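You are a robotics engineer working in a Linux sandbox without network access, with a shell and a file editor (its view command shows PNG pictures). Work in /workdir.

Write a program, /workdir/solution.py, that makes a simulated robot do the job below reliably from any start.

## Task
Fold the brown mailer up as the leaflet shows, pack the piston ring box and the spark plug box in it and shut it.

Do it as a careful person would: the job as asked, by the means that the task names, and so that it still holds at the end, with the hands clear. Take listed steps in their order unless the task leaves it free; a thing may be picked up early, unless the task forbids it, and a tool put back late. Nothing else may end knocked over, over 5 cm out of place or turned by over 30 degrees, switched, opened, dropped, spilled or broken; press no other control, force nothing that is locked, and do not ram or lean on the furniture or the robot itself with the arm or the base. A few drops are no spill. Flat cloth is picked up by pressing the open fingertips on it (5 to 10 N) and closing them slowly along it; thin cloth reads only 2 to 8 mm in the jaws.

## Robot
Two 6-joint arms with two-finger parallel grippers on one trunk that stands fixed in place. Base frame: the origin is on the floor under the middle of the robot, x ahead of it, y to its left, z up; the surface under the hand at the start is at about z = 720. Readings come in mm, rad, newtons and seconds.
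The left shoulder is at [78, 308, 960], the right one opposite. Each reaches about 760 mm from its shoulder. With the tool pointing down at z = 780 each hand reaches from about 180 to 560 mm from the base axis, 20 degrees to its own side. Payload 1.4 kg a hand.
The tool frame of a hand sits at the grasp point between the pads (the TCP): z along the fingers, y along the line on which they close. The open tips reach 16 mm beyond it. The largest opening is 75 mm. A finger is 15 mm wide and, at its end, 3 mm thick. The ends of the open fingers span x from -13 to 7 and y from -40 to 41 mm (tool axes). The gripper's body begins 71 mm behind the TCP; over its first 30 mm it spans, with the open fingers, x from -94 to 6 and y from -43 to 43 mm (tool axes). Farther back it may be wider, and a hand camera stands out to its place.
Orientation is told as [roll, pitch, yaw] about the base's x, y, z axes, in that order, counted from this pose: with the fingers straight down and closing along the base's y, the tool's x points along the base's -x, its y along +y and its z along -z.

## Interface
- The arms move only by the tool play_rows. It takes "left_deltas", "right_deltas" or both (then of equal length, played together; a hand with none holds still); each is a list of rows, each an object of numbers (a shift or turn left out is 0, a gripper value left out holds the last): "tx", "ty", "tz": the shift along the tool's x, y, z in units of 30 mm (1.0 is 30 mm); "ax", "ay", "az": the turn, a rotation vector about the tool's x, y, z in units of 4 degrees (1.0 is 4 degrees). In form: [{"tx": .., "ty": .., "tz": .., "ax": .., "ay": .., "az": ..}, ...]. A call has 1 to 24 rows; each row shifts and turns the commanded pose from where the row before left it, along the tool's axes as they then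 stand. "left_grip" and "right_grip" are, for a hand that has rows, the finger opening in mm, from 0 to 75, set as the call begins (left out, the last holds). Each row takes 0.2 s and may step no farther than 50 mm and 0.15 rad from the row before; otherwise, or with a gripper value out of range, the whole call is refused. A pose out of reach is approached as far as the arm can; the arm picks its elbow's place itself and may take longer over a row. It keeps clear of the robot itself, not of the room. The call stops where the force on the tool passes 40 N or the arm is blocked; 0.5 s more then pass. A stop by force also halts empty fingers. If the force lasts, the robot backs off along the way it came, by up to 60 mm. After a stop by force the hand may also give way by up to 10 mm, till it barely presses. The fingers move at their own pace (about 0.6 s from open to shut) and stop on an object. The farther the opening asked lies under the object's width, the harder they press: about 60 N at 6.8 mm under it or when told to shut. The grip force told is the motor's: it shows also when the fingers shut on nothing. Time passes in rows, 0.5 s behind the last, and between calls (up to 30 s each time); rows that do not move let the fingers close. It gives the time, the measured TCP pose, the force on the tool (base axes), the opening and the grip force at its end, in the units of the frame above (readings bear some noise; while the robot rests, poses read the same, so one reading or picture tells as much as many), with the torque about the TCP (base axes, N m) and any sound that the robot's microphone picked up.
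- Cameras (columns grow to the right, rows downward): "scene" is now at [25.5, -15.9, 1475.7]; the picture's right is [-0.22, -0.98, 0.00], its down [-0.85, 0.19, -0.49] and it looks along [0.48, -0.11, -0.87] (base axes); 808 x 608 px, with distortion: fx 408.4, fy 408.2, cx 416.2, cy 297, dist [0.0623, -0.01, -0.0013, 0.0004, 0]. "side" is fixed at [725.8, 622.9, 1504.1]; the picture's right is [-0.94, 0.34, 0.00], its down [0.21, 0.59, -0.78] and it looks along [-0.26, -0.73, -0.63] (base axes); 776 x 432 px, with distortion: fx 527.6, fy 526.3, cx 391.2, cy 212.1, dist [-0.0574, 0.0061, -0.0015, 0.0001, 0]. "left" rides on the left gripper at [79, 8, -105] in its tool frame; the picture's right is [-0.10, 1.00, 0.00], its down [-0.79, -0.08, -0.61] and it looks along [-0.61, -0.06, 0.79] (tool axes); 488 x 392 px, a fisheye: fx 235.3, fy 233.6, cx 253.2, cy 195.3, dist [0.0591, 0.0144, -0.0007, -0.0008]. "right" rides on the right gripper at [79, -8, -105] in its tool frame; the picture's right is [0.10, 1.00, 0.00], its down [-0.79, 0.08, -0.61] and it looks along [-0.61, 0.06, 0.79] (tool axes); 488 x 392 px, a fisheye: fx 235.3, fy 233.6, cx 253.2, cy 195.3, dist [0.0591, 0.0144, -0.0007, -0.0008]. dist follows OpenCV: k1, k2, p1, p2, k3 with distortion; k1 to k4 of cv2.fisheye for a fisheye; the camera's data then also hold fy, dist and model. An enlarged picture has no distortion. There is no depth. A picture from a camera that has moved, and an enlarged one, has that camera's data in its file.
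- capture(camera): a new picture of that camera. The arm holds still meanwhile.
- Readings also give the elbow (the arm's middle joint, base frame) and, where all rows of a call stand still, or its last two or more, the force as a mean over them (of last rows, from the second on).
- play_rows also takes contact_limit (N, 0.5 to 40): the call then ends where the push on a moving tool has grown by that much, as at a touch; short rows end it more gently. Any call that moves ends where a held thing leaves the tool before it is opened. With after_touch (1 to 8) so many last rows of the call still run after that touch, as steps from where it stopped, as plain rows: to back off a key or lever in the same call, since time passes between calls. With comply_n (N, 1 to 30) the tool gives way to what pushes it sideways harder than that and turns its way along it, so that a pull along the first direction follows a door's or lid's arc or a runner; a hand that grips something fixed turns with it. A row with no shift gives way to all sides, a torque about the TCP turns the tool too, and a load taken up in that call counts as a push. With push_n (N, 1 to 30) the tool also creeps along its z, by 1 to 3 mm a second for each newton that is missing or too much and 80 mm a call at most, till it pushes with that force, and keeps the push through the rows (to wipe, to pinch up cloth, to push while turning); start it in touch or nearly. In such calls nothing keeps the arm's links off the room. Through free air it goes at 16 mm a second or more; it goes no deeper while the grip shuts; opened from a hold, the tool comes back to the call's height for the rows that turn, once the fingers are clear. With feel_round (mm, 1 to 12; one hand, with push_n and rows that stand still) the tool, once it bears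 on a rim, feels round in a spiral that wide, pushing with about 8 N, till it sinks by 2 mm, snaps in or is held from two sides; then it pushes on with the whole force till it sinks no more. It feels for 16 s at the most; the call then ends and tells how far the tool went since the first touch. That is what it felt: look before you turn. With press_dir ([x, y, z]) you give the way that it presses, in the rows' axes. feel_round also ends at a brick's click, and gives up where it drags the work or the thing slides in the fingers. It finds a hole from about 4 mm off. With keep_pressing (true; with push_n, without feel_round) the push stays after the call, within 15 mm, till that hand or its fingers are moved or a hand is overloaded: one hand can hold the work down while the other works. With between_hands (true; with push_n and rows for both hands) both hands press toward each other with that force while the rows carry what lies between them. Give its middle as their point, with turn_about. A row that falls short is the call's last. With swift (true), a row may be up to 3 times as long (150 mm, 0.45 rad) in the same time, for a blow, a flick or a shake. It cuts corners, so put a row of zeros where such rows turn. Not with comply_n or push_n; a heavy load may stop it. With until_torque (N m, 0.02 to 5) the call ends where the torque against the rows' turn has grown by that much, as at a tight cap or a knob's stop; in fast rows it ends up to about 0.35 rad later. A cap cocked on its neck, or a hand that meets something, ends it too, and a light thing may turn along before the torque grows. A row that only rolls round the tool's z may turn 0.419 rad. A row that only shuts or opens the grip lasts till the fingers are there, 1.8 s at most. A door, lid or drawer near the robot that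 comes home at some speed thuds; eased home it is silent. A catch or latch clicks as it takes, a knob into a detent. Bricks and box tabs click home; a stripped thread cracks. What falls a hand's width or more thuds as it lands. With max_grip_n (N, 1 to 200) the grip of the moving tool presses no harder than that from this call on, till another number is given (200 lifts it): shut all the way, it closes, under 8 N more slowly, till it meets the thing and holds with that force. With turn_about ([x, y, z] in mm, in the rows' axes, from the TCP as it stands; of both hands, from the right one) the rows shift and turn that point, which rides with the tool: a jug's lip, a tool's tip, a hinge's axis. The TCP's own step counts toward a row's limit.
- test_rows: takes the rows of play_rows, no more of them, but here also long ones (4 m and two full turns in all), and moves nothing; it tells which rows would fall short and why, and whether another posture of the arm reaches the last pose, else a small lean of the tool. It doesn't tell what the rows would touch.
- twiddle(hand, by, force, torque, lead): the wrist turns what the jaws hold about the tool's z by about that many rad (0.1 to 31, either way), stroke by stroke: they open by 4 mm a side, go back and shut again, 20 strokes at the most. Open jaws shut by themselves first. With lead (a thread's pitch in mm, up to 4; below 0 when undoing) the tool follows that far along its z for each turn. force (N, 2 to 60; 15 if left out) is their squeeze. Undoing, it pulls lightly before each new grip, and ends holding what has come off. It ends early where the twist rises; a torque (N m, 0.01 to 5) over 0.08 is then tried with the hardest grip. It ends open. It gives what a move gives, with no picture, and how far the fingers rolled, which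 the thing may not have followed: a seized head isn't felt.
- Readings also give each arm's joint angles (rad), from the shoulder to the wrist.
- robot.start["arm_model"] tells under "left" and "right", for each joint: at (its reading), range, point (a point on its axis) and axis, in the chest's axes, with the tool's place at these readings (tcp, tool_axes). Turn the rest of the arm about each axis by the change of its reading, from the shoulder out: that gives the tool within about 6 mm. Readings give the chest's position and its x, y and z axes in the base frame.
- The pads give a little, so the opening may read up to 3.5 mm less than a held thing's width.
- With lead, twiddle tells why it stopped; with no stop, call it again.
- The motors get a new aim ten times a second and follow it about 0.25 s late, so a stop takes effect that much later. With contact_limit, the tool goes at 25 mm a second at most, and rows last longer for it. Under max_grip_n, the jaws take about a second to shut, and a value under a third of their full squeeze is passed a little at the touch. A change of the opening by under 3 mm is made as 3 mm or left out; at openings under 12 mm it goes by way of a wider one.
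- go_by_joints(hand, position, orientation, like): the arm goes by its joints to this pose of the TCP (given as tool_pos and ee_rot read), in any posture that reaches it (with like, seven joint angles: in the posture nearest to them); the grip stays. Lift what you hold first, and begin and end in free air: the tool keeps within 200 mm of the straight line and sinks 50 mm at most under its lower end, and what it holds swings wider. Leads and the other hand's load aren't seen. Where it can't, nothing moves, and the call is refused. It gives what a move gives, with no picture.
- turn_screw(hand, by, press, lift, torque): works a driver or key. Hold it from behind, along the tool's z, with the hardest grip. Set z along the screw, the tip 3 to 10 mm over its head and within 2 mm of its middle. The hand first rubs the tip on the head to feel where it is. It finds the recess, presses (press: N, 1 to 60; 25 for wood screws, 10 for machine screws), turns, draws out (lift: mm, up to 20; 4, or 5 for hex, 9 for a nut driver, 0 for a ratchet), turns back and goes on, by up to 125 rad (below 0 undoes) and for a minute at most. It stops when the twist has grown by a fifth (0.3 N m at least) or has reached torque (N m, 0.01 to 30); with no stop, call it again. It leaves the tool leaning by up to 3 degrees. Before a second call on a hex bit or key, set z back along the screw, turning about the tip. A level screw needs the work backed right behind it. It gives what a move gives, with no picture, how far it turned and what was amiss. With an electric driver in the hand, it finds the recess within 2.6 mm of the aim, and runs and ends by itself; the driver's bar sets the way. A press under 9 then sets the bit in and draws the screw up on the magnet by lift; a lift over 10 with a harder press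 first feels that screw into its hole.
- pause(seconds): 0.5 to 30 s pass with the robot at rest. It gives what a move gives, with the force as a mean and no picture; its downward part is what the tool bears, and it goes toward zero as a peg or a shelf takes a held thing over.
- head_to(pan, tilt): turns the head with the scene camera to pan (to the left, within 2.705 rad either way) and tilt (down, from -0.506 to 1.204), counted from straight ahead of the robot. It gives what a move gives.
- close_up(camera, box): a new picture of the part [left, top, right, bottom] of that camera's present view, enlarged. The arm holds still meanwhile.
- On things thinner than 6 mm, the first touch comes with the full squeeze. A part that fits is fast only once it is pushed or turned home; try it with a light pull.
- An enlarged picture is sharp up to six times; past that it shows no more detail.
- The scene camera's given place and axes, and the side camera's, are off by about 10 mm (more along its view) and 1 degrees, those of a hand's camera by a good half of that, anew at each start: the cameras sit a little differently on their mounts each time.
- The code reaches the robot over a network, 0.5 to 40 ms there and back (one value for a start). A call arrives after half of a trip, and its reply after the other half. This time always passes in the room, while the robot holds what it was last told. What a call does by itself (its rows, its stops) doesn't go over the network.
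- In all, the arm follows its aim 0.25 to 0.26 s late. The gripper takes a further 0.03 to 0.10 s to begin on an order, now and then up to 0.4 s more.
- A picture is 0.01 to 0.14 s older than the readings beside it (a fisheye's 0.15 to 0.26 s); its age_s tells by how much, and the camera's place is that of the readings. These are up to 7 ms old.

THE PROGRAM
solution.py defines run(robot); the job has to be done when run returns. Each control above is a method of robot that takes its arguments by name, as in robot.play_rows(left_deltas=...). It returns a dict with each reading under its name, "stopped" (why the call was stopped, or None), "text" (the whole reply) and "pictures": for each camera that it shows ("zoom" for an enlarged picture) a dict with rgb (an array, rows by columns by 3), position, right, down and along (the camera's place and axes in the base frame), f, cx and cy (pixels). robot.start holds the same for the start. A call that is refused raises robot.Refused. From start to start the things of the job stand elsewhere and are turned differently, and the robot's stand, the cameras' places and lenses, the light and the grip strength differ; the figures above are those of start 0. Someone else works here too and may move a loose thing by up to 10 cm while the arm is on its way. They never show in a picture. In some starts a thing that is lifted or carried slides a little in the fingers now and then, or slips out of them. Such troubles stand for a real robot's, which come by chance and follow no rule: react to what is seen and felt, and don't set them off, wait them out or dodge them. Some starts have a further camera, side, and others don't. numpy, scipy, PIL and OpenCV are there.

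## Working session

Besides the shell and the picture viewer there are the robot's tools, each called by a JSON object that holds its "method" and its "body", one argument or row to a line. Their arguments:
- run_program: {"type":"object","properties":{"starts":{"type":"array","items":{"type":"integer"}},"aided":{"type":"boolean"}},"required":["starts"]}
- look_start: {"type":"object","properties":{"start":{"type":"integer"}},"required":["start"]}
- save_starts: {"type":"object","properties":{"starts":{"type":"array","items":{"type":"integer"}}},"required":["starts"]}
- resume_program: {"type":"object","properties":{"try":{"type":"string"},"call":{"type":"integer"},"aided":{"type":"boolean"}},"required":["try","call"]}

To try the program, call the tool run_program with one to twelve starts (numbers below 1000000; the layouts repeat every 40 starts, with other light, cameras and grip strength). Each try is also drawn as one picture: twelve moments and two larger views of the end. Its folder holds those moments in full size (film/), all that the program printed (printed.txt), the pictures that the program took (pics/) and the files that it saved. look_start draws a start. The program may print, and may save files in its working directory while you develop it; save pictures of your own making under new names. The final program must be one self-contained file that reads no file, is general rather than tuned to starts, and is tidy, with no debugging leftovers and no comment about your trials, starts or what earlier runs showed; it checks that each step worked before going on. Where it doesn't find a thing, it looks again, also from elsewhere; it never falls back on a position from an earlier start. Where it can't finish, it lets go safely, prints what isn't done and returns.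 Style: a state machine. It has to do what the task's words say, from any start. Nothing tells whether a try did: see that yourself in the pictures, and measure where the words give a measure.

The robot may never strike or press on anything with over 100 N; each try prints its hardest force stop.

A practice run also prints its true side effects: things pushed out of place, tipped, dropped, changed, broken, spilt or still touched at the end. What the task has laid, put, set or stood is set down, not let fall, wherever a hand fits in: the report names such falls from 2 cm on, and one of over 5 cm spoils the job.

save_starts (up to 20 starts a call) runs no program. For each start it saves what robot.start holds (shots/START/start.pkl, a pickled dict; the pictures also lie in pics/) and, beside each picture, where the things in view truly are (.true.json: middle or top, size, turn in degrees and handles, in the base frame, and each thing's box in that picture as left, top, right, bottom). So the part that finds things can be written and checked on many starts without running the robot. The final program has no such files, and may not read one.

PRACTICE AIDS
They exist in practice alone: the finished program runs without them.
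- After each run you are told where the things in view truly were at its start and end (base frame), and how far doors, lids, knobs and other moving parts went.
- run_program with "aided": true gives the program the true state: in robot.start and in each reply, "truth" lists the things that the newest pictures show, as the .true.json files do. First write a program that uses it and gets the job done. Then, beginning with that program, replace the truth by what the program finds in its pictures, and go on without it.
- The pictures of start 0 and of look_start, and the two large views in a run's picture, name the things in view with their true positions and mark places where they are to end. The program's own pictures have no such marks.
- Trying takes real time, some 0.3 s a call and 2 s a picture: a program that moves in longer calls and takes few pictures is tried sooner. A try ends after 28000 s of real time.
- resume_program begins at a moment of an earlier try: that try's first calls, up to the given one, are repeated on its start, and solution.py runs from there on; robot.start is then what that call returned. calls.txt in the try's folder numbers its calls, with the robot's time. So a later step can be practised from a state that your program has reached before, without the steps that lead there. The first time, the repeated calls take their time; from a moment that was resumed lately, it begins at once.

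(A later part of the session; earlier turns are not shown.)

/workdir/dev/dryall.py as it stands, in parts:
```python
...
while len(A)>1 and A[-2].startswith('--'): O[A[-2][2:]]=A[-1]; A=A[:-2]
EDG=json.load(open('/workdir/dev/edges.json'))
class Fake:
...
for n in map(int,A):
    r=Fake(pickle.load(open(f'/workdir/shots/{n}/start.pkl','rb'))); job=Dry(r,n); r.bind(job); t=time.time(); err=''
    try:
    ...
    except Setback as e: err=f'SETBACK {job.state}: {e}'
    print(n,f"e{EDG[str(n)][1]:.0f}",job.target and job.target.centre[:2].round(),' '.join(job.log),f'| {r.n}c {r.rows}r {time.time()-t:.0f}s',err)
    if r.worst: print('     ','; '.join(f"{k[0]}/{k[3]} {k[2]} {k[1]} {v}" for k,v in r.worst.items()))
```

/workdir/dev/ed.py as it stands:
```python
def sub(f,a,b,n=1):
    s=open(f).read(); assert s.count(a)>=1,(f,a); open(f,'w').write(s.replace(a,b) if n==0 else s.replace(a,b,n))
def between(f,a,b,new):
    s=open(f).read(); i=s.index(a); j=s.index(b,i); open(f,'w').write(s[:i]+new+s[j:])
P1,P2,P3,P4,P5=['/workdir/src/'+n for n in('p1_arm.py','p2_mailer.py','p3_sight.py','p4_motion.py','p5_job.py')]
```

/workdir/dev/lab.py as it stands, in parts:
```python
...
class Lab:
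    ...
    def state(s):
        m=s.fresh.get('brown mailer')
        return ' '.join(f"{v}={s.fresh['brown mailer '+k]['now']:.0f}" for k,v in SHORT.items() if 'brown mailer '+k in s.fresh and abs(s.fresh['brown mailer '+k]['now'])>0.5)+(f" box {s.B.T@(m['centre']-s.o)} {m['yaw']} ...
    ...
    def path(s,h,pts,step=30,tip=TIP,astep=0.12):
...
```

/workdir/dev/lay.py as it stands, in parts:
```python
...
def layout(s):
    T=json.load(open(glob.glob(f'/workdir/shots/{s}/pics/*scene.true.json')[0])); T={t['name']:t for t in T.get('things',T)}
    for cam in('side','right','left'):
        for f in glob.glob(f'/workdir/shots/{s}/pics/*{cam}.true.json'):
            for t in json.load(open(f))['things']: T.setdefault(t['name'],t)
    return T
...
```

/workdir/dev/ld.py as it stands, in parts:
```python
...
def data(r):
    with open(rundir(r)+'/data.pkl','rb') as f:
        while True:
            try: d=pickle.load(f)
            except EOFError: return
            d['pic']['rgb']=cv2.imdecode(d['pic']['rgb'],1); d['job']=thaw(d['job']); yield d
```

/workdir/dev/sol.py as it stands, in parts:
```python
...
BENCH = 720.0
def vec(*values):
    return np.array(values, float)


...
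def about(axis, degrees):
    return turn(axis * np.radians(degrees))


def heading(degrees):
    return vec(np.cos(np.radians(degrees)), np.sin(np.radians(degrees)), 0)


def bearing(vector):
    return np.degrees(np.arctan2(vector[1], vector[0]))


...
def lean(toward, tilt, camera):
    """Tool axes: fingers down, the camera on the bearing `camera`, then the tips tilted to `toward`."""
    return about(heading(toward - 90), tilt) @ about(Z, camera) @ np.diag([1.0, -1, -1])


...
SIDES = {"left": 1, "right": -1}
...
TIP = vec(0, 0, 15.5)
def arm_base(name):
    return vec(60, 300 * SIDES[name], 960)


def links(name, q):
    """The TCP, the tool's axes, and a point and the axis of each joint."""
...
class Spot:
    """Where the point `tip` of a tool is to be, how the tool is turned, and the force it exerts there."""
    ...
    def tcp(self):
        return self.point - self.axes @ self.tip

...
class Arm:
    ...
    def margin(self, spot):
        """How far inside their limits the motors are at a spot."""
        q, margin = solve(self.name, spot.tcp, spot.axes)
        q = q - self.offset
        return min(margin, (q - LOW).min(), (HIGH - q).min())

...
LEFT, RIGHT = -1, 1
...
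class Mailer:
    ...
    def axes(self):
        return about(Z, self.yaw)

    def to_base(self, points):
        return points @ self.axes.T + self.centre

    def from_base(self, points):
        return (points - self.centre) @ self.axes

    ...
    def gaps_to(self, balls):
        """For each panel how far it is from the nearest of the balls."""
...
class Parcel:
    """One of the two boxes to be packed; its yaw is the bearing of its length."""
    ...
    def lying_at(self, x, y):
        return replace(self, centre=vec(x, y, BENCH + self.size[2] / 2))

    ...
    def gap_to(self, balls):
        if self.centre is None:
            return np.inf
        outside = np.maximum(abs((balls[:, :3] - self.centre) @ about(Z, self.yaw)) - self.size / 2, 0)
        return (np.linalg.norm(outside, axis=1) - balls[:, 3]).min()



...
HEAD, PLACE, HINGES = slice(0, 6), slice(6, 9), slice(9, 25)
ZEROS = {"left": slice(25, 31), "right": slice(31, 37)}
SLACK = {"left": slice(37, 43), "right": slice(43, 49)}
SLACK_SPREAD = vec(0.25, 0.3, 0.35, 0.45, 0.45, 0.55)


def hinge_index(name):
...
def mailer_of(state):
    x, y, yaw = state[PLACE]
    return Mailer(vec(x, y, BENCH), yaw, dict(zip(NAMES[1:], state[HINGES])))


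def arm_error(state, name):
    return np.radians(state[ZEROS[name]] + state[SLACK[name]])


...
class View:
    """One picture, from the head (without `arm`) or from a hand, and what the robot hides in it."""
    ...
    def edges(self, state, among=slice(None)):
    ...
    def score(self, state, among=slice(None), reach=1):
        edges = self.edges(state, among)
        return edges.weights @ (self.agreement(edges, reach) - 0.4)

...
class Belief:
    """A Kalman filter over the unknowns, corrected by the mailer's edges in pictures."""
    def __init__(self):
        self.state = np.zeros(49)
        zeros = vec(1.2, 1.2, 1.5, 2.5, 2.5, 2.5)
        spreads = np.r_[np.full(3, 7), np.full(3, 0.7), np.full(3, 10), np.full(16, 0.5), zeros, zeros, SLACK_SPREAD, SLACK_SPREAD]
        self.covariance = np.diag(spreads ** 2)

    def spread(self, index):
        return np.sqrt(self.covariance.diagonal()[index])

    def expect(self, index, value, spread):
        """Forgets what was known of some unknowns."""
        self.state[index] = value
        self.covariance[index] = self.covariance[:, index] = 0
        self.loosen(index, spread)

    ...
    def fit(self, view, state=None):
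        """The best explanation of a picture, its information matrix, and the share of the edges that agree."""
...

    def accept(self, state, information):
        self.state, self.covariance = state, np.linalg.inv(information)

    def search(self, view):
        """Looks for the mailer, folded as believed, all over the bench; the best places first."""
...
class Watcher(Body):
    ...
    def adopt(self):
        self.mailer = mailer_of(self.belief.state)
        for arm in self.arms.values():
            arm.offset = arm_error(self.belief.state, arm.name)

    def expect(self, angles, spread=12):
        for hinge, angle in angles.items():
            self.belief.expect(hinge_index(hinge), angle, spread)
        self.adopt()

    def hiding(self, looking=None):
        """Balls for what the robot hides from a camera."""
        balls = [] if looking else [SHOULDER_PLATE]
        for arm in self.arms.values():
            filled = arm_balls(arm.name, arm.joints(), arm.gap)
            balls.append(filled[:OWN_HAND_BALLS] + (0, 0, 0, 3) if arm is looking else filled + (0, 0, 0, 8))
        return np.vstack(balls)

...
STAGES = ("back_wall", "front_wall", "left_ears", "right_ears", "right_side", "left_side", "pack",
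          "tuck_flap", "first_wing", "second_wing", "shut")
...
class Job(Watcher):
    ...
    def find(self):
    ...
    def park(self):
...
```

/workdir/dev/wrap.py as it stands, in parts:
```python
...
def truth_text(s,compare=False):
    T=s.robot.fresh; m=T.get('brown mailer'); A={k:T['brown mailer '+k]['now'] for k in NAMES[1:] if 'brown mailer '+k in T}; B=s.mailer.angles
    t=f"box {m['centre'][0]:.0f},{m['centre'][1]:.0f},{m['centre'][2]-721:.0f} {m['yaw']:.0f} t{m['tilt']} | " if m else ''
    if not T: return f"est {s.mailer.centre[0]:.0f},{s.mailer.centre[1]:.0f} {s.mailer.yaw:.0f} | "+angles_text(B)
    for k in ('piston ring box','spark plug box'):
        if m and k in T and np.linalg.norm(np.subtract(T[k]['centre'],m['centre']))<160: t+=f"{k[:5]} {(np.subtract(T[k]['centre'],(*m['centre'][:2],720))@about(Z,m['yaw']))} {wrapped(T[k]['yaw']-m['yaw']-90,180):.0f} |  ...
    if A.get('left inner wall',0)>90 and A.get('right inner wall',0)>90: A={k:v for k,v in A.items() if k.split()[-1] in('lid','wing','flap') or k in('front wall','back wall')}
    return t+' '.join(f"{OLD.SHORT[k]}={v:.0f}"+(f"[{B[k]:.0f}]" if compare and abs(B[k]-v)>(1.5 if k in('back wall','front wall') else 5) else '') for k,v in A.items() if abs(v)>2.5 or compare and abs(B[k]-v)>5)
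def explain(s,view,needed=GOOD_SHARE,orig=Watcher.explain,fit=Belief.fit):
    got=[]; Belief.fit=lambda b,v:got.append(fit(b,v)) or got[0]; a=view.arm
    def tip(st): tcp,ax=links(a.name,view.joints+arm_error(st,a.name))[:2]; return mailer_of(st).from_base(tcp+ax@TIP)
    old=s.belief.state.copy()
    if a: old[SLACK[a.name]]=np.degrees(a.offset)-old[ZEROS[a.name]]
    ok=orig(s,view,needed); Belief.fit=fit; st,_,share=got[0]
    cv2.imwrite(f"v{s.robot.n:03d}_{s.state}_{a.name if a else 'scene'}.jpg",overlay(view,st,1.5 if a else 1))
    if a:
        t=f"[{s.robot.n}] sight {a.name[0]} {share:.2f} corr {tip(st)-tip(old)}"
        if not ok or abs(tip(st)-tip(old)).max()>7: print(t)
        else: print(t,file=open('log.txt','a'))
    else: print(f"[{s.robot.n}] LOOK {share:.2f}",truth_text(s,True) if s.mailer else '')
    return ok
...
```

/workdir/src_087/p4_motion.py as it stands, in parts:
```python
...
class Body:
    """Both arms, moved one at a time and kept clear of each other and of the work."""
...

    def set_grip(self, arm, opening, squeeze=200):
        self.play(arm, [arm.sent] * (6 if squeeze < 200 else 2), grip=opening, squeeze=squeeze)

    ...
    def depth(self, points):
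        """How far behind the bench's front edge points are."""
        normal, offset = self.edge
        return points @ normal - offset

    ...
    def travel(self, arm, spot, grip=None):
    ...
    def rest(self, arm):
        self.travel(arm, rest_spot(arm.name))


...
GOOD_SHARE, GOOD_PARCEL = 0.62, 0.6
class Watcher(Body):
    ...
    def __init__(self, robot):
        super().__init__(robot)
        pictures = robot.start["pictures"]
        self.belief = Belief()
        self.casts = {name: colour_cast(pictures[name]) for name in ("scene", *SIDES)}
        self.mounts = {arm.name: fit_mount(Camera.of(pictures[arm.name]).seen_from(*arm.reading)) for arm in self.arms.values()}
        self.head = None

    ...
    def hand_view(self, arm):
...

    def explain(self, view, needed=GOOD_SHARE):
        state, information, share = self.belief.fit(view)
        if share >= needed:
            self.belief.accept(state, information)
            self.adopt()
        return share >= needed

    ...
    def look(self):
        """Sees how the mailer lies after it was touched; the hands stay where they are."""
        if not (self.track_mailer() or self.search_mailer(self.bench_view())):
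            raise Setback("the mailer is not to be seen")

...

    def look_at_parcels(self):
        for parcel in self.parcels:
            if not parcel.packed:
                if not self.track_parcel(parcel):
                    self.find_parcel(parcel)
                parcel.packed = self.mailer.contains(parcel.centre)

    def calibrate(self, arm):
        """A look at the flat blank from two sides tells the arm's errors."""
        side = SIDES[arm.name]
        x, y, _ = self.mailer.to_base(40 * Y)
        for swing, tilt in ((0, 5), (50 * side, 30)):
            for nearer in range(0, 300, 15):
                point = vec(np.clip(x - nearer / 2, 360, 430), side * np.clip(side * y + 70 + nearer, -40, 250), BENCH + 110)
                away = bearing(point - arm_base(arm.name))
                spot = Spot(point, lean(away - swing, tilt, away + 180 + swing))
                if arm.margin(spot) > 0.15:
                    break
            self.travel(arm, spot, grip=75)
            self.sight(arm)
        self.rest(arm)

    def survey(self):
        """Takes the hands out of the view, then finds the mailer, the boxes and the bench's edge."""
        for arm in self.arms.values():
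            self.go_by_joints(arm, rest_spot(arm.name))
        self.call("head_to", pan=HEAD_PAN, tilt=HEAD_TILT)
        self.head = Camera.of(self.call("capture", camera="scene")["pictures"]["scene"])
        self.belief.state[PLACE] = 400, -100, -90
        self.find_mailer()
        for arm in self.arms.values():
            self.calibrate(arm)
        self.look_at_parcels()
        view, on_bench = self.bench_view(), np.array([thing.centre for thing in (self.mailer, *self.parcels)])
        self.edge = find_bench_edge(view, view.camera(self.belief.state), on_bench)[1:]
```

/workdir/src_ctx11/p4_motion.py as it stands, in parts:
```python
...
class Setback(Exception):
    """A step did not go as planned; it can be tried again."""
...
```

```bash
cd /workdir; cat dev/ld.py; cat dev/lay.py; cat src/p1_arm.py
```

```text
import sys,glob; sys.path.insert(0,'/workdir/dev')
OPTS={}
exec(''.join(open(f).read() for f in sorted(glob.glob('/workdir/src/p*.py')))); exec(open('/workdir/dev/wrap.py').read().replace('def run(','def run_('))
def rundir(r): return sorted(glob.glob('/workdir/runs/*'))[-1] if r=='last' else glob.glob(f'/workdir/runs/{r}*')[0]
def data(r):
    with open(rundir(r)+'/data.pkl','rb') as f:
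        while True:
            try: d=pickle.load(f)
            except EOFError: return
            d['pic']['rgb']=cv2.imdecode(d['pic']['rgb'],1); d['job']=thaw(d['job']); yield d
"""true layouts of the saved starts"""
from vis import *
def layout(s):
    T=json.load(open(glob.glob(f'/workdir/shots/{s}/pics/*scene.true.json')[0])); T={t['name']:t for t in T.get('things',T)}
    for cam in('side','right','left'):
        for f in glob.glob(f'/workdir/shots/{s}/pics/*{cam}.true.json'):
            for t in json.load(open(f))['things']: T.setdefault(t['name'],t)
    return T
if __name__=='__main__':
    for s in range(30):
        T=layout(s); print(s,{n:(T[n]['centre'][:2],T[n].get('size'),T[n].get('yaw')) if s==3 else T[n]['centre'][:2] for n in T if not n.startswith('brown') and 'box' not in n and (s==3 or n in('lapping stick','leaflet','wire brush'))})
"""Folds the brown mailer, packs the two small boxes in it and shuts it.

Lengths are in mm and forces in N. The mailer's own frame has its origin under the middle of its
floor, X to its right, Y toward its lid and Z up; hinge angles are in degrees, 0 when flat.
"""
import re
import time
from collections import Counter
from contextlib import suppress
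from dataclasses import dataclass, field, replace
from itertools import islice, product, takewhile

import cv2
import numpy as np
from scipy.spatial.transform import Rotation

# ------------------------------------------------------------------ geometry

X, Y, Z = np.eye(3)
BENCH = 720.0


def vec(*values):
    return np.array(values, float)


def unit(vector):
    return vector / (np.linalg.norm(vector, axis=-1, keepdims=True) + 1e-12)


def turn(vector):
    """The rotation matrix of a rotation vector."""
    return cv2.Rodrigues(np.asarray(vector, float))[0]


def turn_vector(axes):
    return Rotation.from_matrix(axes).as_rotvec()


def about(axis, degrees):
    return turn(axis * np.radians(degrees))


def heading(degrees):
    return vec(np.cos(np.radians(degrees)), np.sin(np.radians(degrees)), 0)


def bearing(vector):
    return np.degrees(np.arctan2(vector[1], vector[0]))


def wrapped(degrees, period=360):
    return (degrees + period / 2) % period - period / 2


def steps(first, last, step):
    return np.linspace(first, last, int(np.ceil(abs(last - first) / step)) + 1)


def lean(toward, tilt, camera):
    """Tool axes: fingers down, the camera on the bearing `camera`, then the tips tilted to `toward`."""
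    return about(heading(toward - 90), tilt) @ about(Z, camera) @ np.diag([1.0, -1, -1])


# ------------------------------------------------------------------ arms

SIDES = {"left": 1, "right": -1}
LOW = vec(-2.583, -1.536, 0.26, -1.536, 0.035, -2.059)
HIGH = vec(3.019, 2.059, 3.054, 1.536, 3.107, 2.059)
UPPER_ARM, FOREARM, FOREARM_KINK = 264.0, np.hypot(245, 60), np.arctan2(60, 245)
FLANGE_TO_TCP = vec(166.3, 0, -44)
FLANGE_TO_TOOL = np.array([[0, 0, 1.0], [0, 1, 0], [-1, 0, 0]])
POINTING_DOWN = np.diag([-1.0, 1, -1])
GAINS = vec(80, 80, 80, 10, 10, 10)                          # N m / rad
FLEX = np.radians([0.11, 0.06, 0.11, 0.4, 0.5, 0.5])         # rad / N m, behind the encoders
SAG = np.radians([0, 0.11, 0.33, 0.55, 0.5, 0.5])            # the same under the arm's own weight
BACKLASH = np.radians([0.2, 0.22, 0.23, 0.22, 0.12, 0.6])
PLAY = BACKLASH + np.radians([0.2, 0.6, 0.35, 0.35, 0.3, 0.25])   # backlash and friction together
TIP = vec(0, 0, 15.5)


def arm_base(name):
    return vec(60, 300 * SIDES[name], 960)


def links(name, q):
    """The TCP, the tool's axes, and a point and the axis of each joint."""
    mirror = -SIDES[name]
    base = arm_base(name)
    swivel = turn(Z * mirror * q[0])
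    shoulder = base + swivel @ vec(20, 0, 0)
    elbow = shoulder + swivel @ turn(Y * q[1]) @ vec(0, 0, UPPER_ARM)
    fore = swivel @ turn(Y * (q[1] + q[2] - np.pi / 2))
    knuckle = elbow + fore @ vec(245, 0, 60)
    pitched = fore @ turn(Y * q[3])
    wrist = knuckle + pitched @ vec(74, 0, 0)
    yawed = pitched @ turn(Z * -mirror * (q[4] - np.pi / 2))
    flange = yawed @ turn(X * mirror * q[5])
    across = swivel[:, 1]
    return (wrist + flange @ FLANGE_TO_TCP, flange @ FLANGE_TO_TOOL,
            np.array([base, shoulder, elbow, knuckle, wrist, wrist]),
            np.array([Z * mirror, across, across, across, -mirror * pitched[:, 2], mirror * yawed[:, 0]]))


def solve(name, tcp, axes):
    """The joint angles for a tool pose, and how far inside the arm's limits they are (rad)."""
    mirror = -SIDES[name]
    flange = axes @ FLANGE_TO_TOOL.T
    wrist = tcp - flange @ FLANGE_TO_TCP - arm_base(name)
    azimuth = np.arctan2(wrist[1], wrist[0])
    swivel = turn(Z * azimuth)
    along = swivel.T @ flange[:, 0]
    sideways, pitch = np.arcsin(np.clip(along[1], -1, 1)), np.arctan2(-along[2], along[0])
    pitched = swivel @ turn(Y * pitch)
    knuckle = swivel.T @ (wrist - 74 * pitched[:, 0]) - vec(20, 0, 0)
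    span = np.hypot(knuckle[0], knuckle[2])
    bend = np.arccos(np.clip((span ** 2 - UPPER_ARM ** 2 - FOREARM ** 2) / (2 * UPPER_ARM * FOREARM), -1, 1))
    shoulder = (np.arctan2(knuckle[0], knuckle[2])
                - np.arctan2(FOREARM * np.sin(bend), UPPER_ARM + FOREARM * np.cos(bend)))
    elbow = bend + FOREARM_KINK
    roll = (pitched @ turn(Z * sideways)).T @ flange
    q = vec(mirror * azimuth, shoulder, elbow, pitch - (shoulder + elbow - np.pi / 2),
            np.pi / 2 - mirror * sideways, mirror * np.arctan2(roll[2, 1], roll[1, 1]))
    return q, min((q - LOW).min(), (HIGH - q).min(), (UPPER_ARM + FOREARM - 4 - span) / 150)


def tool_pose(reply, name):
    axes = Rotation.from_euler("xyz", reply[name + "_ee_rot"]).as_matrix() @ POINTING_DOWN
    return np.array(reply[name + "_tool_pos"], float), axes


@dataclass
class Spot:
    """Where the point `tip` of a tool is to be, how the tool is turned, and the force it exerts there."""
    point: np.ndarray
    axes: np.ndarray
    force: np.ndarray = field(default_factory=lambda: np.zeros(3))
    tip: np.ndarray = field(default_factory=lambda: TIP)

    @property
    def tcp(self):
        return self.point - self.axes @ self.tip

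    def shifted(self, by):
        return replace(self, point=self.point + by, force=np.zeros(3))

    def turned(self, pivot, rotation):
        return replace(self, point=pivot + rotation @ (self.point - pivot), axes=rotation @ self.axes)


class Setback(Exception):
    """A step did not go as planned; it can be tried again."""


class Arm:
    """Turns true poses of the fingers into commands for soft joints with friction and wrong zeros."""

    def __init__(self, name, reply):
        self.name = name
        self.offset = np.zeros(6)
        self.read(reply)
        self.lose_track()
        self.start_over()

    def lose_track(self):
        """After a stop the commanded pose is known only roughly, till the arm next goes to an absolute one."""
        self.sent, self.adrift = self.reading, True

    def read(self, reply):
        self.reading = tool_pose(reply, self.name)
        self.motors = solve(self.name, *self.reading)[0]
        self.gap = reply[self.name + "_finger_gap"]

    def start_over(self):
        """Drops what was planned, to go on from where the arm stands."""
        self.lead, self.slack, self.load = np.zeros((3, 6))
        self.wanted = self.joints()
        self.goal = self.spot()

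    def bending(self, q, load):
        """What the true joint angles have beyond the motors' readings."""
        tcp, axes, points, directions = links(self.name, q)
        middles = np.vstack([(points[1:4] + points[2:5]) / 2, points[4], tcp + axes @ vec(-38, 0, -110)])
        weights = 9.81e-3 * vec(1.3, 1.0, 0.45, 0.4, 0.75)
        levers = np.cross(directions[:, None], middles[None] - points[:, None])[..., 2]
        gravity = -(np.triu(levers, -1) * weights).sum(1)
        return self.offset + SAG * gravity - FLEX * load - self.slack

    def joints(self):
        return self.motors + self.bending(self.motors, self.load)

    def spot(self, tip=TIP):
        tcp, axes = links(self.name, self.joints())[:2]
        return Spot(tcp + axes @ tip, axes, tip=tip)

    def joints_for(self, spot):
        return solve(self.name, spot.tcp, spot.axes)[0]

    def margin(self, spot):
        """How far inside their limits the motors are at a spot."""
        q, margin = solve(self.name, spot.tcp, spot.axes)
        q = q - self.offset
        return min(margin, (q - LOW).min(), (HIGH - q).min())

    def command(self):
        q = self.wanted - self.bending(self.wanted, self.load) + self.lead - self.slack + self.load / GAINS
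        return links(self.name, np.clip(q, LOW + 0.02, HIGH - 0.02))[:2]

    def step_to(self, spot):
        q, margin = solve(self.name, spot.tcp, spot.axes)
        if margin < -0.1 or spot.point[2] < BENCH - 12:
            raise Setback(f"the {self.name} hand cannot reach {spot.point.round()}")
        points, directions = links(self.name, q)[2:]
        self.lead = np.clip(self.lead + 8 * (q - self.wanted), -PLAY, PLAY)
        self.slack = self.lead * BACKLASH / PLAY
        self.load = np.cross(directions, (spot.point - points) / 1000) @ spot.force
        self.wanted, self.goal = q, spot
        return self.command()

    def follow(self, spots, pace):
        """Commands for straight lines through the spots, `pace` mm a row."""
        commands = []
        for spot in spots:
            old = self.goal
            start = old.tcp + old.axes @ spot.tip
            twist = turn_vector(old.axes.T @ spot.axes)
            rows = int(np.ceil(max(1, np.linalg.norm(spot.point - start) / pace, np.linalg.norm(twist) / 0.12,
                                   np.linalg.norm(spot.force - old.force) / (1 + pace / 5))))
            for share in np.arange(1, rows + 1) / rows:
                commands.append(self.step_to(Spot(
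                    start + (spot.point - start) * share, old.axes @ turn(twist * share),
                    old.force + (spot.force - old.force) * share, spot.tip)))
        return commands

    def swing(self, path):
        """Commands for a path of joint angles through free air."""
        poses = [links(self.name, q)[:2] for q in path]
        return [self.step_to(Spot(tcp + axes @ TIP, axes)) for tcp, axes in poses]

    def miss(self):
        return self.goal.point - self.spot(self.goal.tip).point

    def nudge(self):
        """A command that makes up for what the joints still lack of the last spot."""
        lack = self.wanted - self.joints()
        way = np.sign(lack)
        lead = way * np.maximum(0.8 * PLAY, way * (self.lead + lack - self.slack) + BACKLASH)
        self.lead = np.where(abs(lack) > np.radians(0.12), np.clip(lead, -4 * PLAY, 4 * PLAY), self.lead)
        return [self.command()]

    def cut_up(self, commands):
        """The commands, with more between them wherever a row would be too long."""
        poses = [self.sent]
        for tcp, axes in commands:
            (start, old), twist = poses[-1], turn_vector(poses[-1][1].T @ axes)
            pieces = int(max(np.linalg.norm(tcp - start) / 48, np.linalg.norm(twist) / 0.145)) + 1
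            poses += [(start + (tcp - start) * share, old @ turn(twist * share)) for share in np.arange(1, pieces + 1) / pieces]
        return poses[1:]

    def rows(self, commands):
        """The rows of play_rows for the commands."""
        moves = [np.r_[(tcp - start) @ old / 30, np.degrees(turn_vector(old.T @ axes)) / 4]
                 for (start, old), (tcp, axes) in zip([self.sent, *commands], commands)]
        return [dict(zip(("tx", "ty", "tz", "ax", "ay", "az"), move.tolist())) for move in moves]


def arm_balls(name, q, gap):
    """Balls (x, y, z, radius) that fill the hand and the forearm, the fingers' first."""
    tcp, axes, points, directions = links(name, q)
    hand = [(x, side * (gap / 2 + max(0, (10 - z) * 0.16)), z, radius) for side in (1, -1) for x, z, radius in
            ((0, 10, 5), (-3, -2, 8), (-14, -14, 9), (-2, -18, 8), (-8, -36, 14), (-32, -36, 14),
             (-8, -58, 16), (-40, -58, 16), (-76, -60, 16))]
    hand += [(x, y, -82, 19) for x in (-10, -44, -78) for y in (-28, 0, 28)]
    hand += [(-44, 0, z, 31) for z in (-110, -135, -160, -185)]
    hand += [(x, SIDES[name] * x / 10, -120, 8) for x in (5, 25, 45, 62)] + [(80, 8 * SIDES[name], -118, 18)]
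    hand = np.array(hand, float)
    hand[:, :3] = hand[:, :3] @ axes.T + tcp
    forearm = [(*(points[3] + (points[2] - points[3]) * share + 15 * Z), 42) for share in np.linspace(0.15, 1, 7)]
    motor = directions[4] * SIDES[name]
    wrist = [(*(points[4] + 72 * motor), 31), (*(points[4] + 68 * motor + 0.28 * (points[3] - points[4])), 31),
             (*(points[4] + 10 * motor), 32), (*(0.8 * points[3] + 0.2 * points[4] + 7 * motor), 46)]
    return np.vstack([hand, wrist, forearm])


def finger_ridges():
    """Points along the four edges of the shut fingers."""
    heights = np.arange(15.5, -54, -1.5)
    back = np.interp(-heights, [-15.5, 30, 53], [-6, -45, -92])
    half = np.interp(-heights, [-15.5, 12, 53], [2.3, 7, 24])
    return np.vstack([np.c_[x, side * half, heights] for x in (back, np.full_like(back, 6)) for side in (1, -1)])


FINGER_RIDGES = finger_ridges()


def standing(point, axes):
    """A hand whose fingertips stand on a level surface at a point."""
    return Spot(point, axes, tip=TIP - np.clip(8 * axes[2], -1, 1) * (6, 2.3, 0))


def gap_to_trunk(balls):
    outside = np.maximum(abs(balls[:, :3] - vec(20, 0, 840)) - vec(108, 400, 22), 0)
    return (np.linalg.norm(outside, axis=1) - balls[:, 3]).min() - 40


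def gap_between(balls, others):
    distances = np.linalg.norm(balls[:, None, :3] - others[None, :, :3], axis=2)
    return (distances - balls[:, None, 3] - others[None, :, 3]).min()
```

```bash
cd /workdir/dev; cat > t_cal.py <<'EOF'
"""capture range of the first hand view: t_cal.py SCALE N RUNS..."""
import sys; from ld import *
sc,N=float(sys.argv[1]),int(sys.argv[2]); rng=np.random.default_rng(0); tot=Counter()
def tip(st,view): tcp,ax=links(view.arm.name,view.joints+arm_error(st,view.arm.name))[:2]; return mailer_of(st).from_base(tcp+ax@TIP)
def wide(b,view):
    best=None
    for place in b.search(view):
        st=b.state.copy(); st[PLACE]=place; r=b.fit(view,st)
        if r[2]>=.5: return r
    return r
for run in sys.argv[3:]:
    seen=set()
    for d in data(run):
        if d['state']!='find': break
        if d['name']!='capture' or d['kw']['camera'] not in SIDES or d['kw']['camera'] in seen: continue
        name=d['kw']['camera']; seen.add(name); j=d['job']; arm=j.arms[LEFT if name=='left' else RIGHT]; j.belief.expect(SLACK[name],0,SLACK_SPREAD); j.adopt()
        view=View(replace(j.mounts[name][0],picture=d['pic']),j.casts[name],j.hiding(arm),arm); b=j.belief
        r=b.fit(view); how='local'
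        if r[2]<.5: t=time.time(); r=wide(b,view); how=f'wide {time.time()-t:.1f}s'
        true=view.joints+arm_error(r[0],name); ref=tip(r[0],view); res=[]
        line=f"{run} {name[0]} {how} {r[2]:.2f} corr {ref-tip(b.state,view)} zeros {r[0][ZEROS[name]]}"
        for k in range(N):
            view.joints=true+np.radians(rng.normal(size=6)*vec(1.2,1.2,1.5,2.5,2.5,2.5)*sc); r=b.fit(view); h='L'
            if r[2]<.5: r=wide(b,view); h='W'
            e=np.linalg.norm(tip(r[0],view)-ref); k=h+('ok' if r[2]>=.5 and e<4 else 'BAD' if r[2]>=.5 else 'none'); tot[k]+=1; res.append(k if k in('Lok','Wok') else f'{k}({r[2]:.2f},{e:.0f},{np.linalg.norm(tip(b.state,view)-ref):.0f})')
        print(line,' '.join(res),flush=True)
print(tot)
EOF
OMP_NUM_THREADS=1 python3 t_cal.py 1.2 5 088_start42 088_start67 085_start11 085_start15 085_start16 085_start17 > /tmp/a.txt & OMP_NUM_THREADS=1 python3 t_cal.py 1.2 5 085_start18 085_start23 085_start24 085_start25 085_start26 085_start28 >/tmp/b.txt; wait; cat /tmp/a.txt /tmp/b.txt
```

```text
088_start42 l wide 2.4s 0.88 corr [17.3 31.9 14.2] zeros [-0.4 -0.6 -2.1 -2.3  1.7  2.4] Lok Lok LBAD(0.82,5,31) Lok Lok
088_start42 r local 0.91 corr [ 4.7 39.4 12. ] zeros [-0.9 -0.1 -2.8 -1.2  0.2 -0.3] Lok Lok Lok Lok Lok
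088_start67 l local 0.93 corr [ 9.6  9.3 11.9] zeros [ 0.5 -1.2 -0.7 -1.   0.   4.6] Lok Lok Lok Lok Lok
088_start67 r local 0.82 corr [-14.1   5.   12.5] zeros [ 0.7 -1.9 -0.1 -3.9  1.7  0.4] Lok Wnone(0.17,24,48) Lok Lok Lok
085_start11 l local 0.91 corr [ 5.2 -1.  13.1] zeros [-0.1 -1.5 -0.4 -1.1 -1.   2.3] Lok Lok Lok Lok Lok
085_start11 r local 0.91 corr [-9.3 10.6  9.4] zeros [ 0.3 -0.9 -1.1 -0.8  0.6  0.4] Lok Wok Lok Lok Lok
085_start15 l local 0.71 corr [-25.8   9.9  11.9] zeros [-1.9 -0.7 -1.4  1.3  0.6 -1.3] Lok Lok Lok Lok Lok
085_start15 r local 0.79 corr [-15.7   4.9  13.1] zeros [ 1.3 -2.  -0.6 -2.5  0.4 -3.9] Lok LBAD(0.70,5,28) Lok Wok Wnone(0.00,51,51)
085_start16 l local 0.80 corr [-0.  10.5  2.7] zeros [-0.9  0.  -0.7  0.  -1.4  0.5] Lok Lok Lok Lok Lok
085_start16 r local 0.90 corr [-11.7   8.3   9.8] zeros [ 0.5 -1.1 -1.  -1.1 -0.8 -3.4] Lok Lok Wnone(0.05,39,43) Lok Lok
085_start17 l local 0.89 corr [ 4.  11.3 13.5] zeros [ 0.3 -1.1 -1.1 -0.9  1.7  0.8] Wok Lok Lok Lok Lok
085_start17 r local 0.85 corr [-16.6  11.2   9.4] zeros [ 0.7 -0.9 -1.1 -1.9 -0.5 -3.3] Lok Lok Lok Lok Lok
Counter({'Lok': 52, 'Wnone': 3, 'Wok': 3, 'LBAD': 2})
085_start18 l local 0.86 corr [-7.   6.6 12.5] zeros [-0.9 -1.  -0.9  0.9  0.1  1.2] Lok Lok Lok Lok Lok
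085_start18 r local 0.86 corr [-16.6   9.5   8.2] zeros [ 1.7 -1.6  0.  -4.2  0.7 -0.7] Lok Lok LBAD(0.85,4,9) Lok Lok
085_start23 l local 0.89 corr [-6.5 20.2 18.4] zeros [ 0.2 -1.5 -1.4 -2.5  2.5 -2.8] Lok Lok Lok Lok Lok
085_start23 r local 0.81 corr [-33.5  17.3  15.4] zeros [ 0.3 -0.9 -2.  -4.2 -2.  -2.1] Lok Lok Lok Lok Lok
085_start24 l local 0.89 corr [-12.2   6.5  10.1] zeros [-0.7 -0.6 -0.9  2.4  2.3  1.1] Lok Lok Lok Lok Lok
085_start24 r local 0.91 corr [-8.1  1.7  9.3] zeros [ 0.  -1.6 -0.2 -1.5 -0.9  3.9] Lok Wok Lok Lok Lok
085_start25 l local 0.87 corr [16.9 19.5 14.9] zeros [ 0.5 -1.  -1.5 -2.8  0.5  1.5] Lok Lok Lok Lok Lok
085_start25 r local 0.87 corr [-19.3  24.4   3.7] zeros [ 0.1 -0.  -1.  -4.8  0.6  2.4] Lok Lok Lok Wok Wnone(0.03,49,46)
085_start26 l local 0.87 corr [-3.1 19.7 15.9] zeros [ 0.7 -1.4 -1.1 -3.5  1.8  0.1] Lok Lok Lok Lok Lok
085_start26 r local 0.88 corr [-22.1   7.3   7.8] zeros [ 0.5 -0.3 -1.7 -1.3  1.7 -0.6] Lok Lok Lok Lok Lok
085_start28 l local 0.84 corr [ 1.5 -9.9 11.7] zeros [ 0.6 -1.2 -0.3  2.1  0.6  0.5] Wok Lok Lok Lok Lok
085_start28 r local 0.91 corr [-5.3 -3.2  8.4] zeros [ 0.9 -1.4 -0.  -0.6 -1.  -3.2] Lok Lok Lok Lok Lok
Counter({'Lok': 55, 'Wok': 3, 'LBAD': 1, 'Wnone': 1})
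```

```bash
cd /workdir/dev; python3 - <<'EOF'
from ed import *
between('t_cal.py',"def wide(b,view):","for run in",'''def wide(b,view):
    g=np.random.default_rng(0).multivariate_normal(b.state,b.covariance*2,400)
    for k,st in enumerate(sorted(g,key=lambda st:-view.score(st,reach=12))[:12]):
        r=b.fit(view,st)
        if r[2]>=.5: tot[f'k{k}']+=1; return r
    return r
''')
EOF
OMP_NUM_THREADS=1 python3 t_cal.py 2 5 088_start42 088_start67 085_start11 085_start15 085_start16 085_start17 > /tmp/a.txt & OMP_NUM_THREADS=1 python3 t_cal.py 2 5 085_start18 085_start23 085_start24 085_start25 085_start26 085_start28 >/tmp/b.txt; wait; cat /tmp/a.txt /tmp/b.txt | sed 's/corr.*\]//'
```

```text
088_start42 l wide 2.0s 0.88  Lok Lok WBAD(0.77,8,54) Wok Lok
088_start42 r local 0.91  Lok Wok LBAD(0.62,14,23) LBAD(0.57,16,43) Lok
088_start67 l local 0.93  Lok Wok Lok Lok Wok
088_start67 r local 0.82  Wok Wok Lok Wok Lok
085_start11 l local 0.91  Lok Wok Wok Wok Wok
085_start11 r local 0.91  Lok Wnone(0.11,66,80) Lok Lok Wok
085_start15 l local 0.71  Lok Wnone(0.41,15,39) Wok Wok Wok
085_start15 r local 0.79  LBAD(0.71,9,22) Wnone(0.08,46,50) LBAD(0.73,4,31) Wnone(0.07,65,64) Wnone(0.00,84,84)
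085_start16 l local 0.80  Lok Lok Lok Lok Lok
085_start16 r local 0.90  Wnone(0.08,60,70) Lok Wok Wok Lok
085_start17 l local 0.89  Wnone(0.12,74,77) Lok Wok Lok Lok
085_start17 r local 0.85  Lok Lok Lok Wok Lok
Counter({'Lok': 29, 'k0': 21, 'Wok': 19, 'Wnone': 7, 'LBAD': 4, 'WBAD': 1})
085_start18 l local 0.86  Lok Wok Wok Wok Lok
085_start18 r local 0.86  Lok Wok LBAD(0.78,10,13) Wnone(0.23,32,39) Lok
085_start23 l local 0.89  Lok Wok Lok Wok Wok
085_start23 r local 0.81  Lok Wok Lok Lok Lok
085_start24 l local 0.89  Lok Lok Wok Wok Wok
085_start24 r local 0.91  Lok Wnone(0.00,86,86) Lok Lok Wok
085_start25 l local 0.87  Lok LBAD(0.51,24,33) Wok Lok Wok
085_start25 r local 0.87  Lok Wnone(0.10,37,57) Wok Wnone(0.02,62,62) Wnone(0.00,80,80)
085_start26 l local 0.87  Lok WBAD(0.74,13,52) Lok LBAD(0.75,17,39) LBAD(0.86,4,24)
085_start26 r local 0.88  Wnone(0.30,23,64) Lok Wok Wok Lok
085_start28 l local 0.84  Wnone(0.08,93,80) Lok Lok Lok Lok
085_start28 r local 0.91  Lok Lok Lok Wok Lok
Counter({'Lok': 30, 'Wok': 18, 'k0': 17, 'Wnone': 7, 'LBAD': 4, 'k8': 1, 'WBAD': 1, 'k2': 1})
```

```bash
cd /workdir; python3 - <<'EOF'
import sys; sys.path.insert(0,'dev')
from ed import *
sub(P3,"""SLACK_SPREAD = vec(0.25, 0.3, 0.35, 0.45, 0.45, 0.55)
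""","""SLACK_SPREAD = vec(0.25, 0.3, 0.35, 0.45, 0.45, 0.55)
USUAL_ZEROS, ZERO_SPREAD = vec(0, -1, -1, -1.5, 0, 0), vec(1.2, 1.2, 1.5, 2.5, 2.5, 2.5)
""")
between(P3,"        self.state = np.zeros(49)\n","    def spread(self","""        self.state = np.r_[np.zeros(HINGES.stop), USUAL_ZEROS, USUAL_ZEROS, np.zeros(12)]
        spreads = np.r_[np.repeat([7, 0.7, 10], 3), np.full(16, 0.5), ZERO_SPREAD, ZERO_SPREAD, SLACK_SPREAD, SLACK_SPREAD]
        self.covariance = np.diag(spreads ** 2)

""")
sub(P3,"""    def accept(self, state""",'''    def guesses(self, view):
        """Where to begin a fit that may be far off: the belief, and those of many states round it that look best."""
        states = np.random.default_rng(0).multivariate_normal(self.state, 2 * self.covariance, 400)
        return [self.state, *sorted(states, key=lambda state: -view.score(state, reach=12))[:3]]

    def accept(self, state''')
sub(P4,"""    def explain(self, view, needed=GOOD_SHARE):
        state, information, share = self.belief.fit(view)
""","""    def explain(self, view, needed=GOOD_SHARE, guesses=(None,)):
        state, information, share = max((self.belief.fit(view, guess) for guess in guesses), key=lambda fit: fit[2])
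""")
between(P4,"    def calibrate(self, arm):","    def survey(self)",'''    def vantage(self, arm, swing, tilt):
        """A spot from which a hand has the flat blank in view."""
        side, (x, y, _) = SIDES[arm.name], self.mailer.to_base(40 * Y)
        for nearer in range(0, 300, 15):
            point = vec(np.clip(x - nearer / 2, 360, 430), side * np.clip(side * y + 70 + nearer, -40, 250), BENCH + 110)
            away = bearing(point - arm_base(arm.name))
            spot = Spot(point, lean(away - side * swing, tilt, away + 180 + side * swing))
            if arm.margin(spot) > 0.15:
                break
        return spot

    def calibrate(self, arm):
        """Two good looks at the flat blank, from different sides, tell the arm's errors."""
        good = 0
        for swing, tilt in ((0, 5), (50, 30), (25, 15), (10, 25)):
            self.travel(arm, self.vantage(arm, swing, tilt), grip=75)
            self.look()
            view = self.hand_view(arm)
            good += self.explain(view, 0.55, self.belief.guesses(view))
            if good == 2:
                return self.rest(arm)
        raise Setback(f"the {arm.name} hand does not see the mailer")

''')
sub(P4,"        self.belief.state[PLACE] = 400, -100, -90\n","        self.belief = Belief()\n        self.belief.state[PLACE] = 400, -100, -90\n")
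W='/workdir/dev/wrap.py'
sub(W,"def explain(s,view,needed=GOOD_SHARE,orig","def explain(s,view,needed=GOOD_SHARE,guesses=(None,),orig")
sub(W,"Belief.fit=lambda b,v:got.append(fit(b,v)) or got[0]","Belief.fit=lambda b,v,g=None:got.append(fit(b,v,g)) or got[-1]")
sub(W,"ok=orig(s,view,needed); Belief.fit=fit; st,_,share=got[0]","ok=orig(s,view,needed,guesses); Belief.fit=fit; st,_,share=max(got,key=lambda g:g[2])")
EOF
grep -n "self.belief = Belief()" -B6 -A4 src/p4_motion.py | head -40
cat > dev/t_park.py <<'EOF'
"""t_park.py N SEED [-v] [LAYOUTS]: park logic after one box was moved at random"""
import sys; from lay import *
EDG=json.load(open('/workdir/dev/edges.json')); A=[a for a in sys.argv[1:] if a!='-v']; V='-v' in sys.argv
def corners(p): return np.array([p.centre+about(Z,p.yaw)@(p.size*vec(a,b,0)/2) for a in np.linspace(-1,1,9) for b in np.linspace(-1,1,5)])
def pts(p): return np.c_[corners(p),np.zeros(45)]
class Dry(Job):
    def __init__(s,n):
        Body.__init__(s,types.SimpleNamespace(start=pickle.load(open(f'/workdir/shots/{n}/start.pkl','rb')))); s.belief=Belief(); T=layout(n); s.log=[]
        s.parcels=[Parcel(k,vec(*z),g,b,vec(*T[k]['centre']),T[k]['yaw']) for k,z,g,b in(('piston ring box',(66,55,16),True,-19),('spark plug box',(85,24,20),False,34))]
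        s.setbacks=Counter(); s.stage=STAGES[0]; m=T['brown mailer']; s.belief.state[PLACE]=*m['centre'][:2],m['yaw']; s.adopt(); a,o=EDG[str(n)]; s.edge=heading(a),o; s.find()
    def take_parcel(s,p,arm,camera,tilt,*a): s.log.append(f'{p.name[0]}{arm.name[0]}{a or ""}'); s.cam=camera
    def carry(s,p,spot,*a): p.centre=p.lying_at(*spot.tcp[:2]).centre; p.yaw+=bearing(spot.axes[:,1])-bearing(lean(s.cam+180,20,s.cam)[:,1]); s.log.append(f'>{p.centre[0]:.0f},{p.centre[1]:.0f}')
    def sight_parcel(s,a,p): s.log.append(p.name[0]+'SHOVE')
for k in('survey','peek','look_at_parcels','tell','note','travel','move','settle','rest','set_grip'): setattr(Dry,k,lambda *a,**k:None)
tot=Counter()
for n in map(int,A[2:]) if A[2:] else range(30):
    for k in range(int(A[0])):
        rng=np.random.default_rng([int(A[1]),n,k]); j=Dry(n); p=j.parcels[k%2]; o=j.parcels[1-k%2]; c=p.centre.copy()
        for _ in range(200):
            p.centre=c+heading(rng.uniform(0,360))*rng.uniform(40,100); g=o.gap_to(pts(p)); flat=pts(p); flat[:,2]=721
            if g>8 and min(j.mailer.gaps_to(flat).values())>5 and 5<j.depth(corners(p)).min() and j.depth(corners(p)).max()<400 and (g<30 or _>60 or k%4<2): break
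        was=f"{n}/{k} {p.name[0]} {p.centre[:2].round()} d{j.depth(p.centre):.0f} gap {g:.0f} other {o.centre[:2].round()}"; t=time.time()
        try: j.park(); r='ok'
        except Setback as e: r=str(e)
        tot[r,'near' if g<30 else 'far']+=1
        if V or r!='ok': print(was,' '.join(j.log),'|',r,f'{time.time()-t:.0f}s',flush=True)
print(tot)
EOF
cd dev; export OMP_NUM_THREADS=1; time (timeout 550 python3 t_park.py 4 0 $(seq 0 14) > /tmp/a.txt & timeout 550 python3 t_park.py 4 0 $(seq 15 29) > /tmp/b.txt; wait); cat /tmp/a.txt /tmp/b.txt
```

```text
206-class Watcher(Body):
207-    """The body with its three cameras, and what they tell of the work and of the arms' own errors."""
208-
209-    def __init__(self, robot):
210-        super().__init__(robot)
211-        pictures = robot.start["pictures"]
212:        self.belief = Belief()
213-        self.casts = {name: colour_cast(pictures[name]) for name in ("scene", *SIDES)}
214-        self.mounts = {arm.name: fit_mount(Camera.of(pictures[arm.name]).seen_from(*arm.reading)) for arm in self.arms.values()}
215-        self.head = None
216-
--
388-    def survey(self):
389-        """Takes the hands out of the view, then finds the mailer, the boxes and the bench's edge."""
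390-        for arm in self.arms.values():
391-            self.go_by_joints(arm, rest_spot(arm.name))
392-        self.call("head_to", pan=HEAD_PAN, tilt=HEAD_TILT)
393-        self.head = Camera.of(self.call("capture", camera="scene")["pictures"]["scene"])
394:        self.belief = Belief()
395-        self.belief.state[PLACE] = 400, -100, -90
396-        self.find_mailer()
397-        for arm in self.arms.values():
398-            self.calibrate(arm)
3/1 s [646.  79.] d146 gap 81 other [723. -55.] pSHOVE pSHOVE pSHOVE pSHOVE pSHOVE pSHOVE pSHOVE pSHOVE | the boxes are still in the way 9s
3/2 p [743.  31.] d248 gap 100 other [560.  61.] sl >637,210 pSHOVE | the piston ring box is out of reach 3s
Counter({('ok', 'far'): 39, ('ok', 'near'): 19, ('the boxes are still in the way', 'far'): 1, ('the piston ring box is out of reach', 'far'): 1})
16/3 s [727.  26.] d356 gap 188 other [495. 162.] pl >637,300 | the spark plug box is out of reach 2s
23/0 p [389. 195.] d48 gap 13 other [374. 113.] pl >578,390 sl >637,285 pl >578,390 pl >578,390 pl >578,390 pl >578,390 pl >578,390 pl >578,390 | the boxes are still in the way 6s
26/2 p [ 710. -134.] d346 gap 188 other [506.  18.] sl >637,211 pSHOVE pSHOVE pSHOVE pSHOVE pSHOVE pSHOVE pSHOVE | the boxes are still in the way 8s
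Counter({('ok', 'far'): 36, ('ok', 'near'): 21, ('the spark plug box is out of reach', 'far'): 1, ('the boxes are still in the way', 'near'): 1, ('the boxes are still in the way', 'far'): 1})
real	2m39.021s
user	5m5.605s
sys	0m0.322s
```

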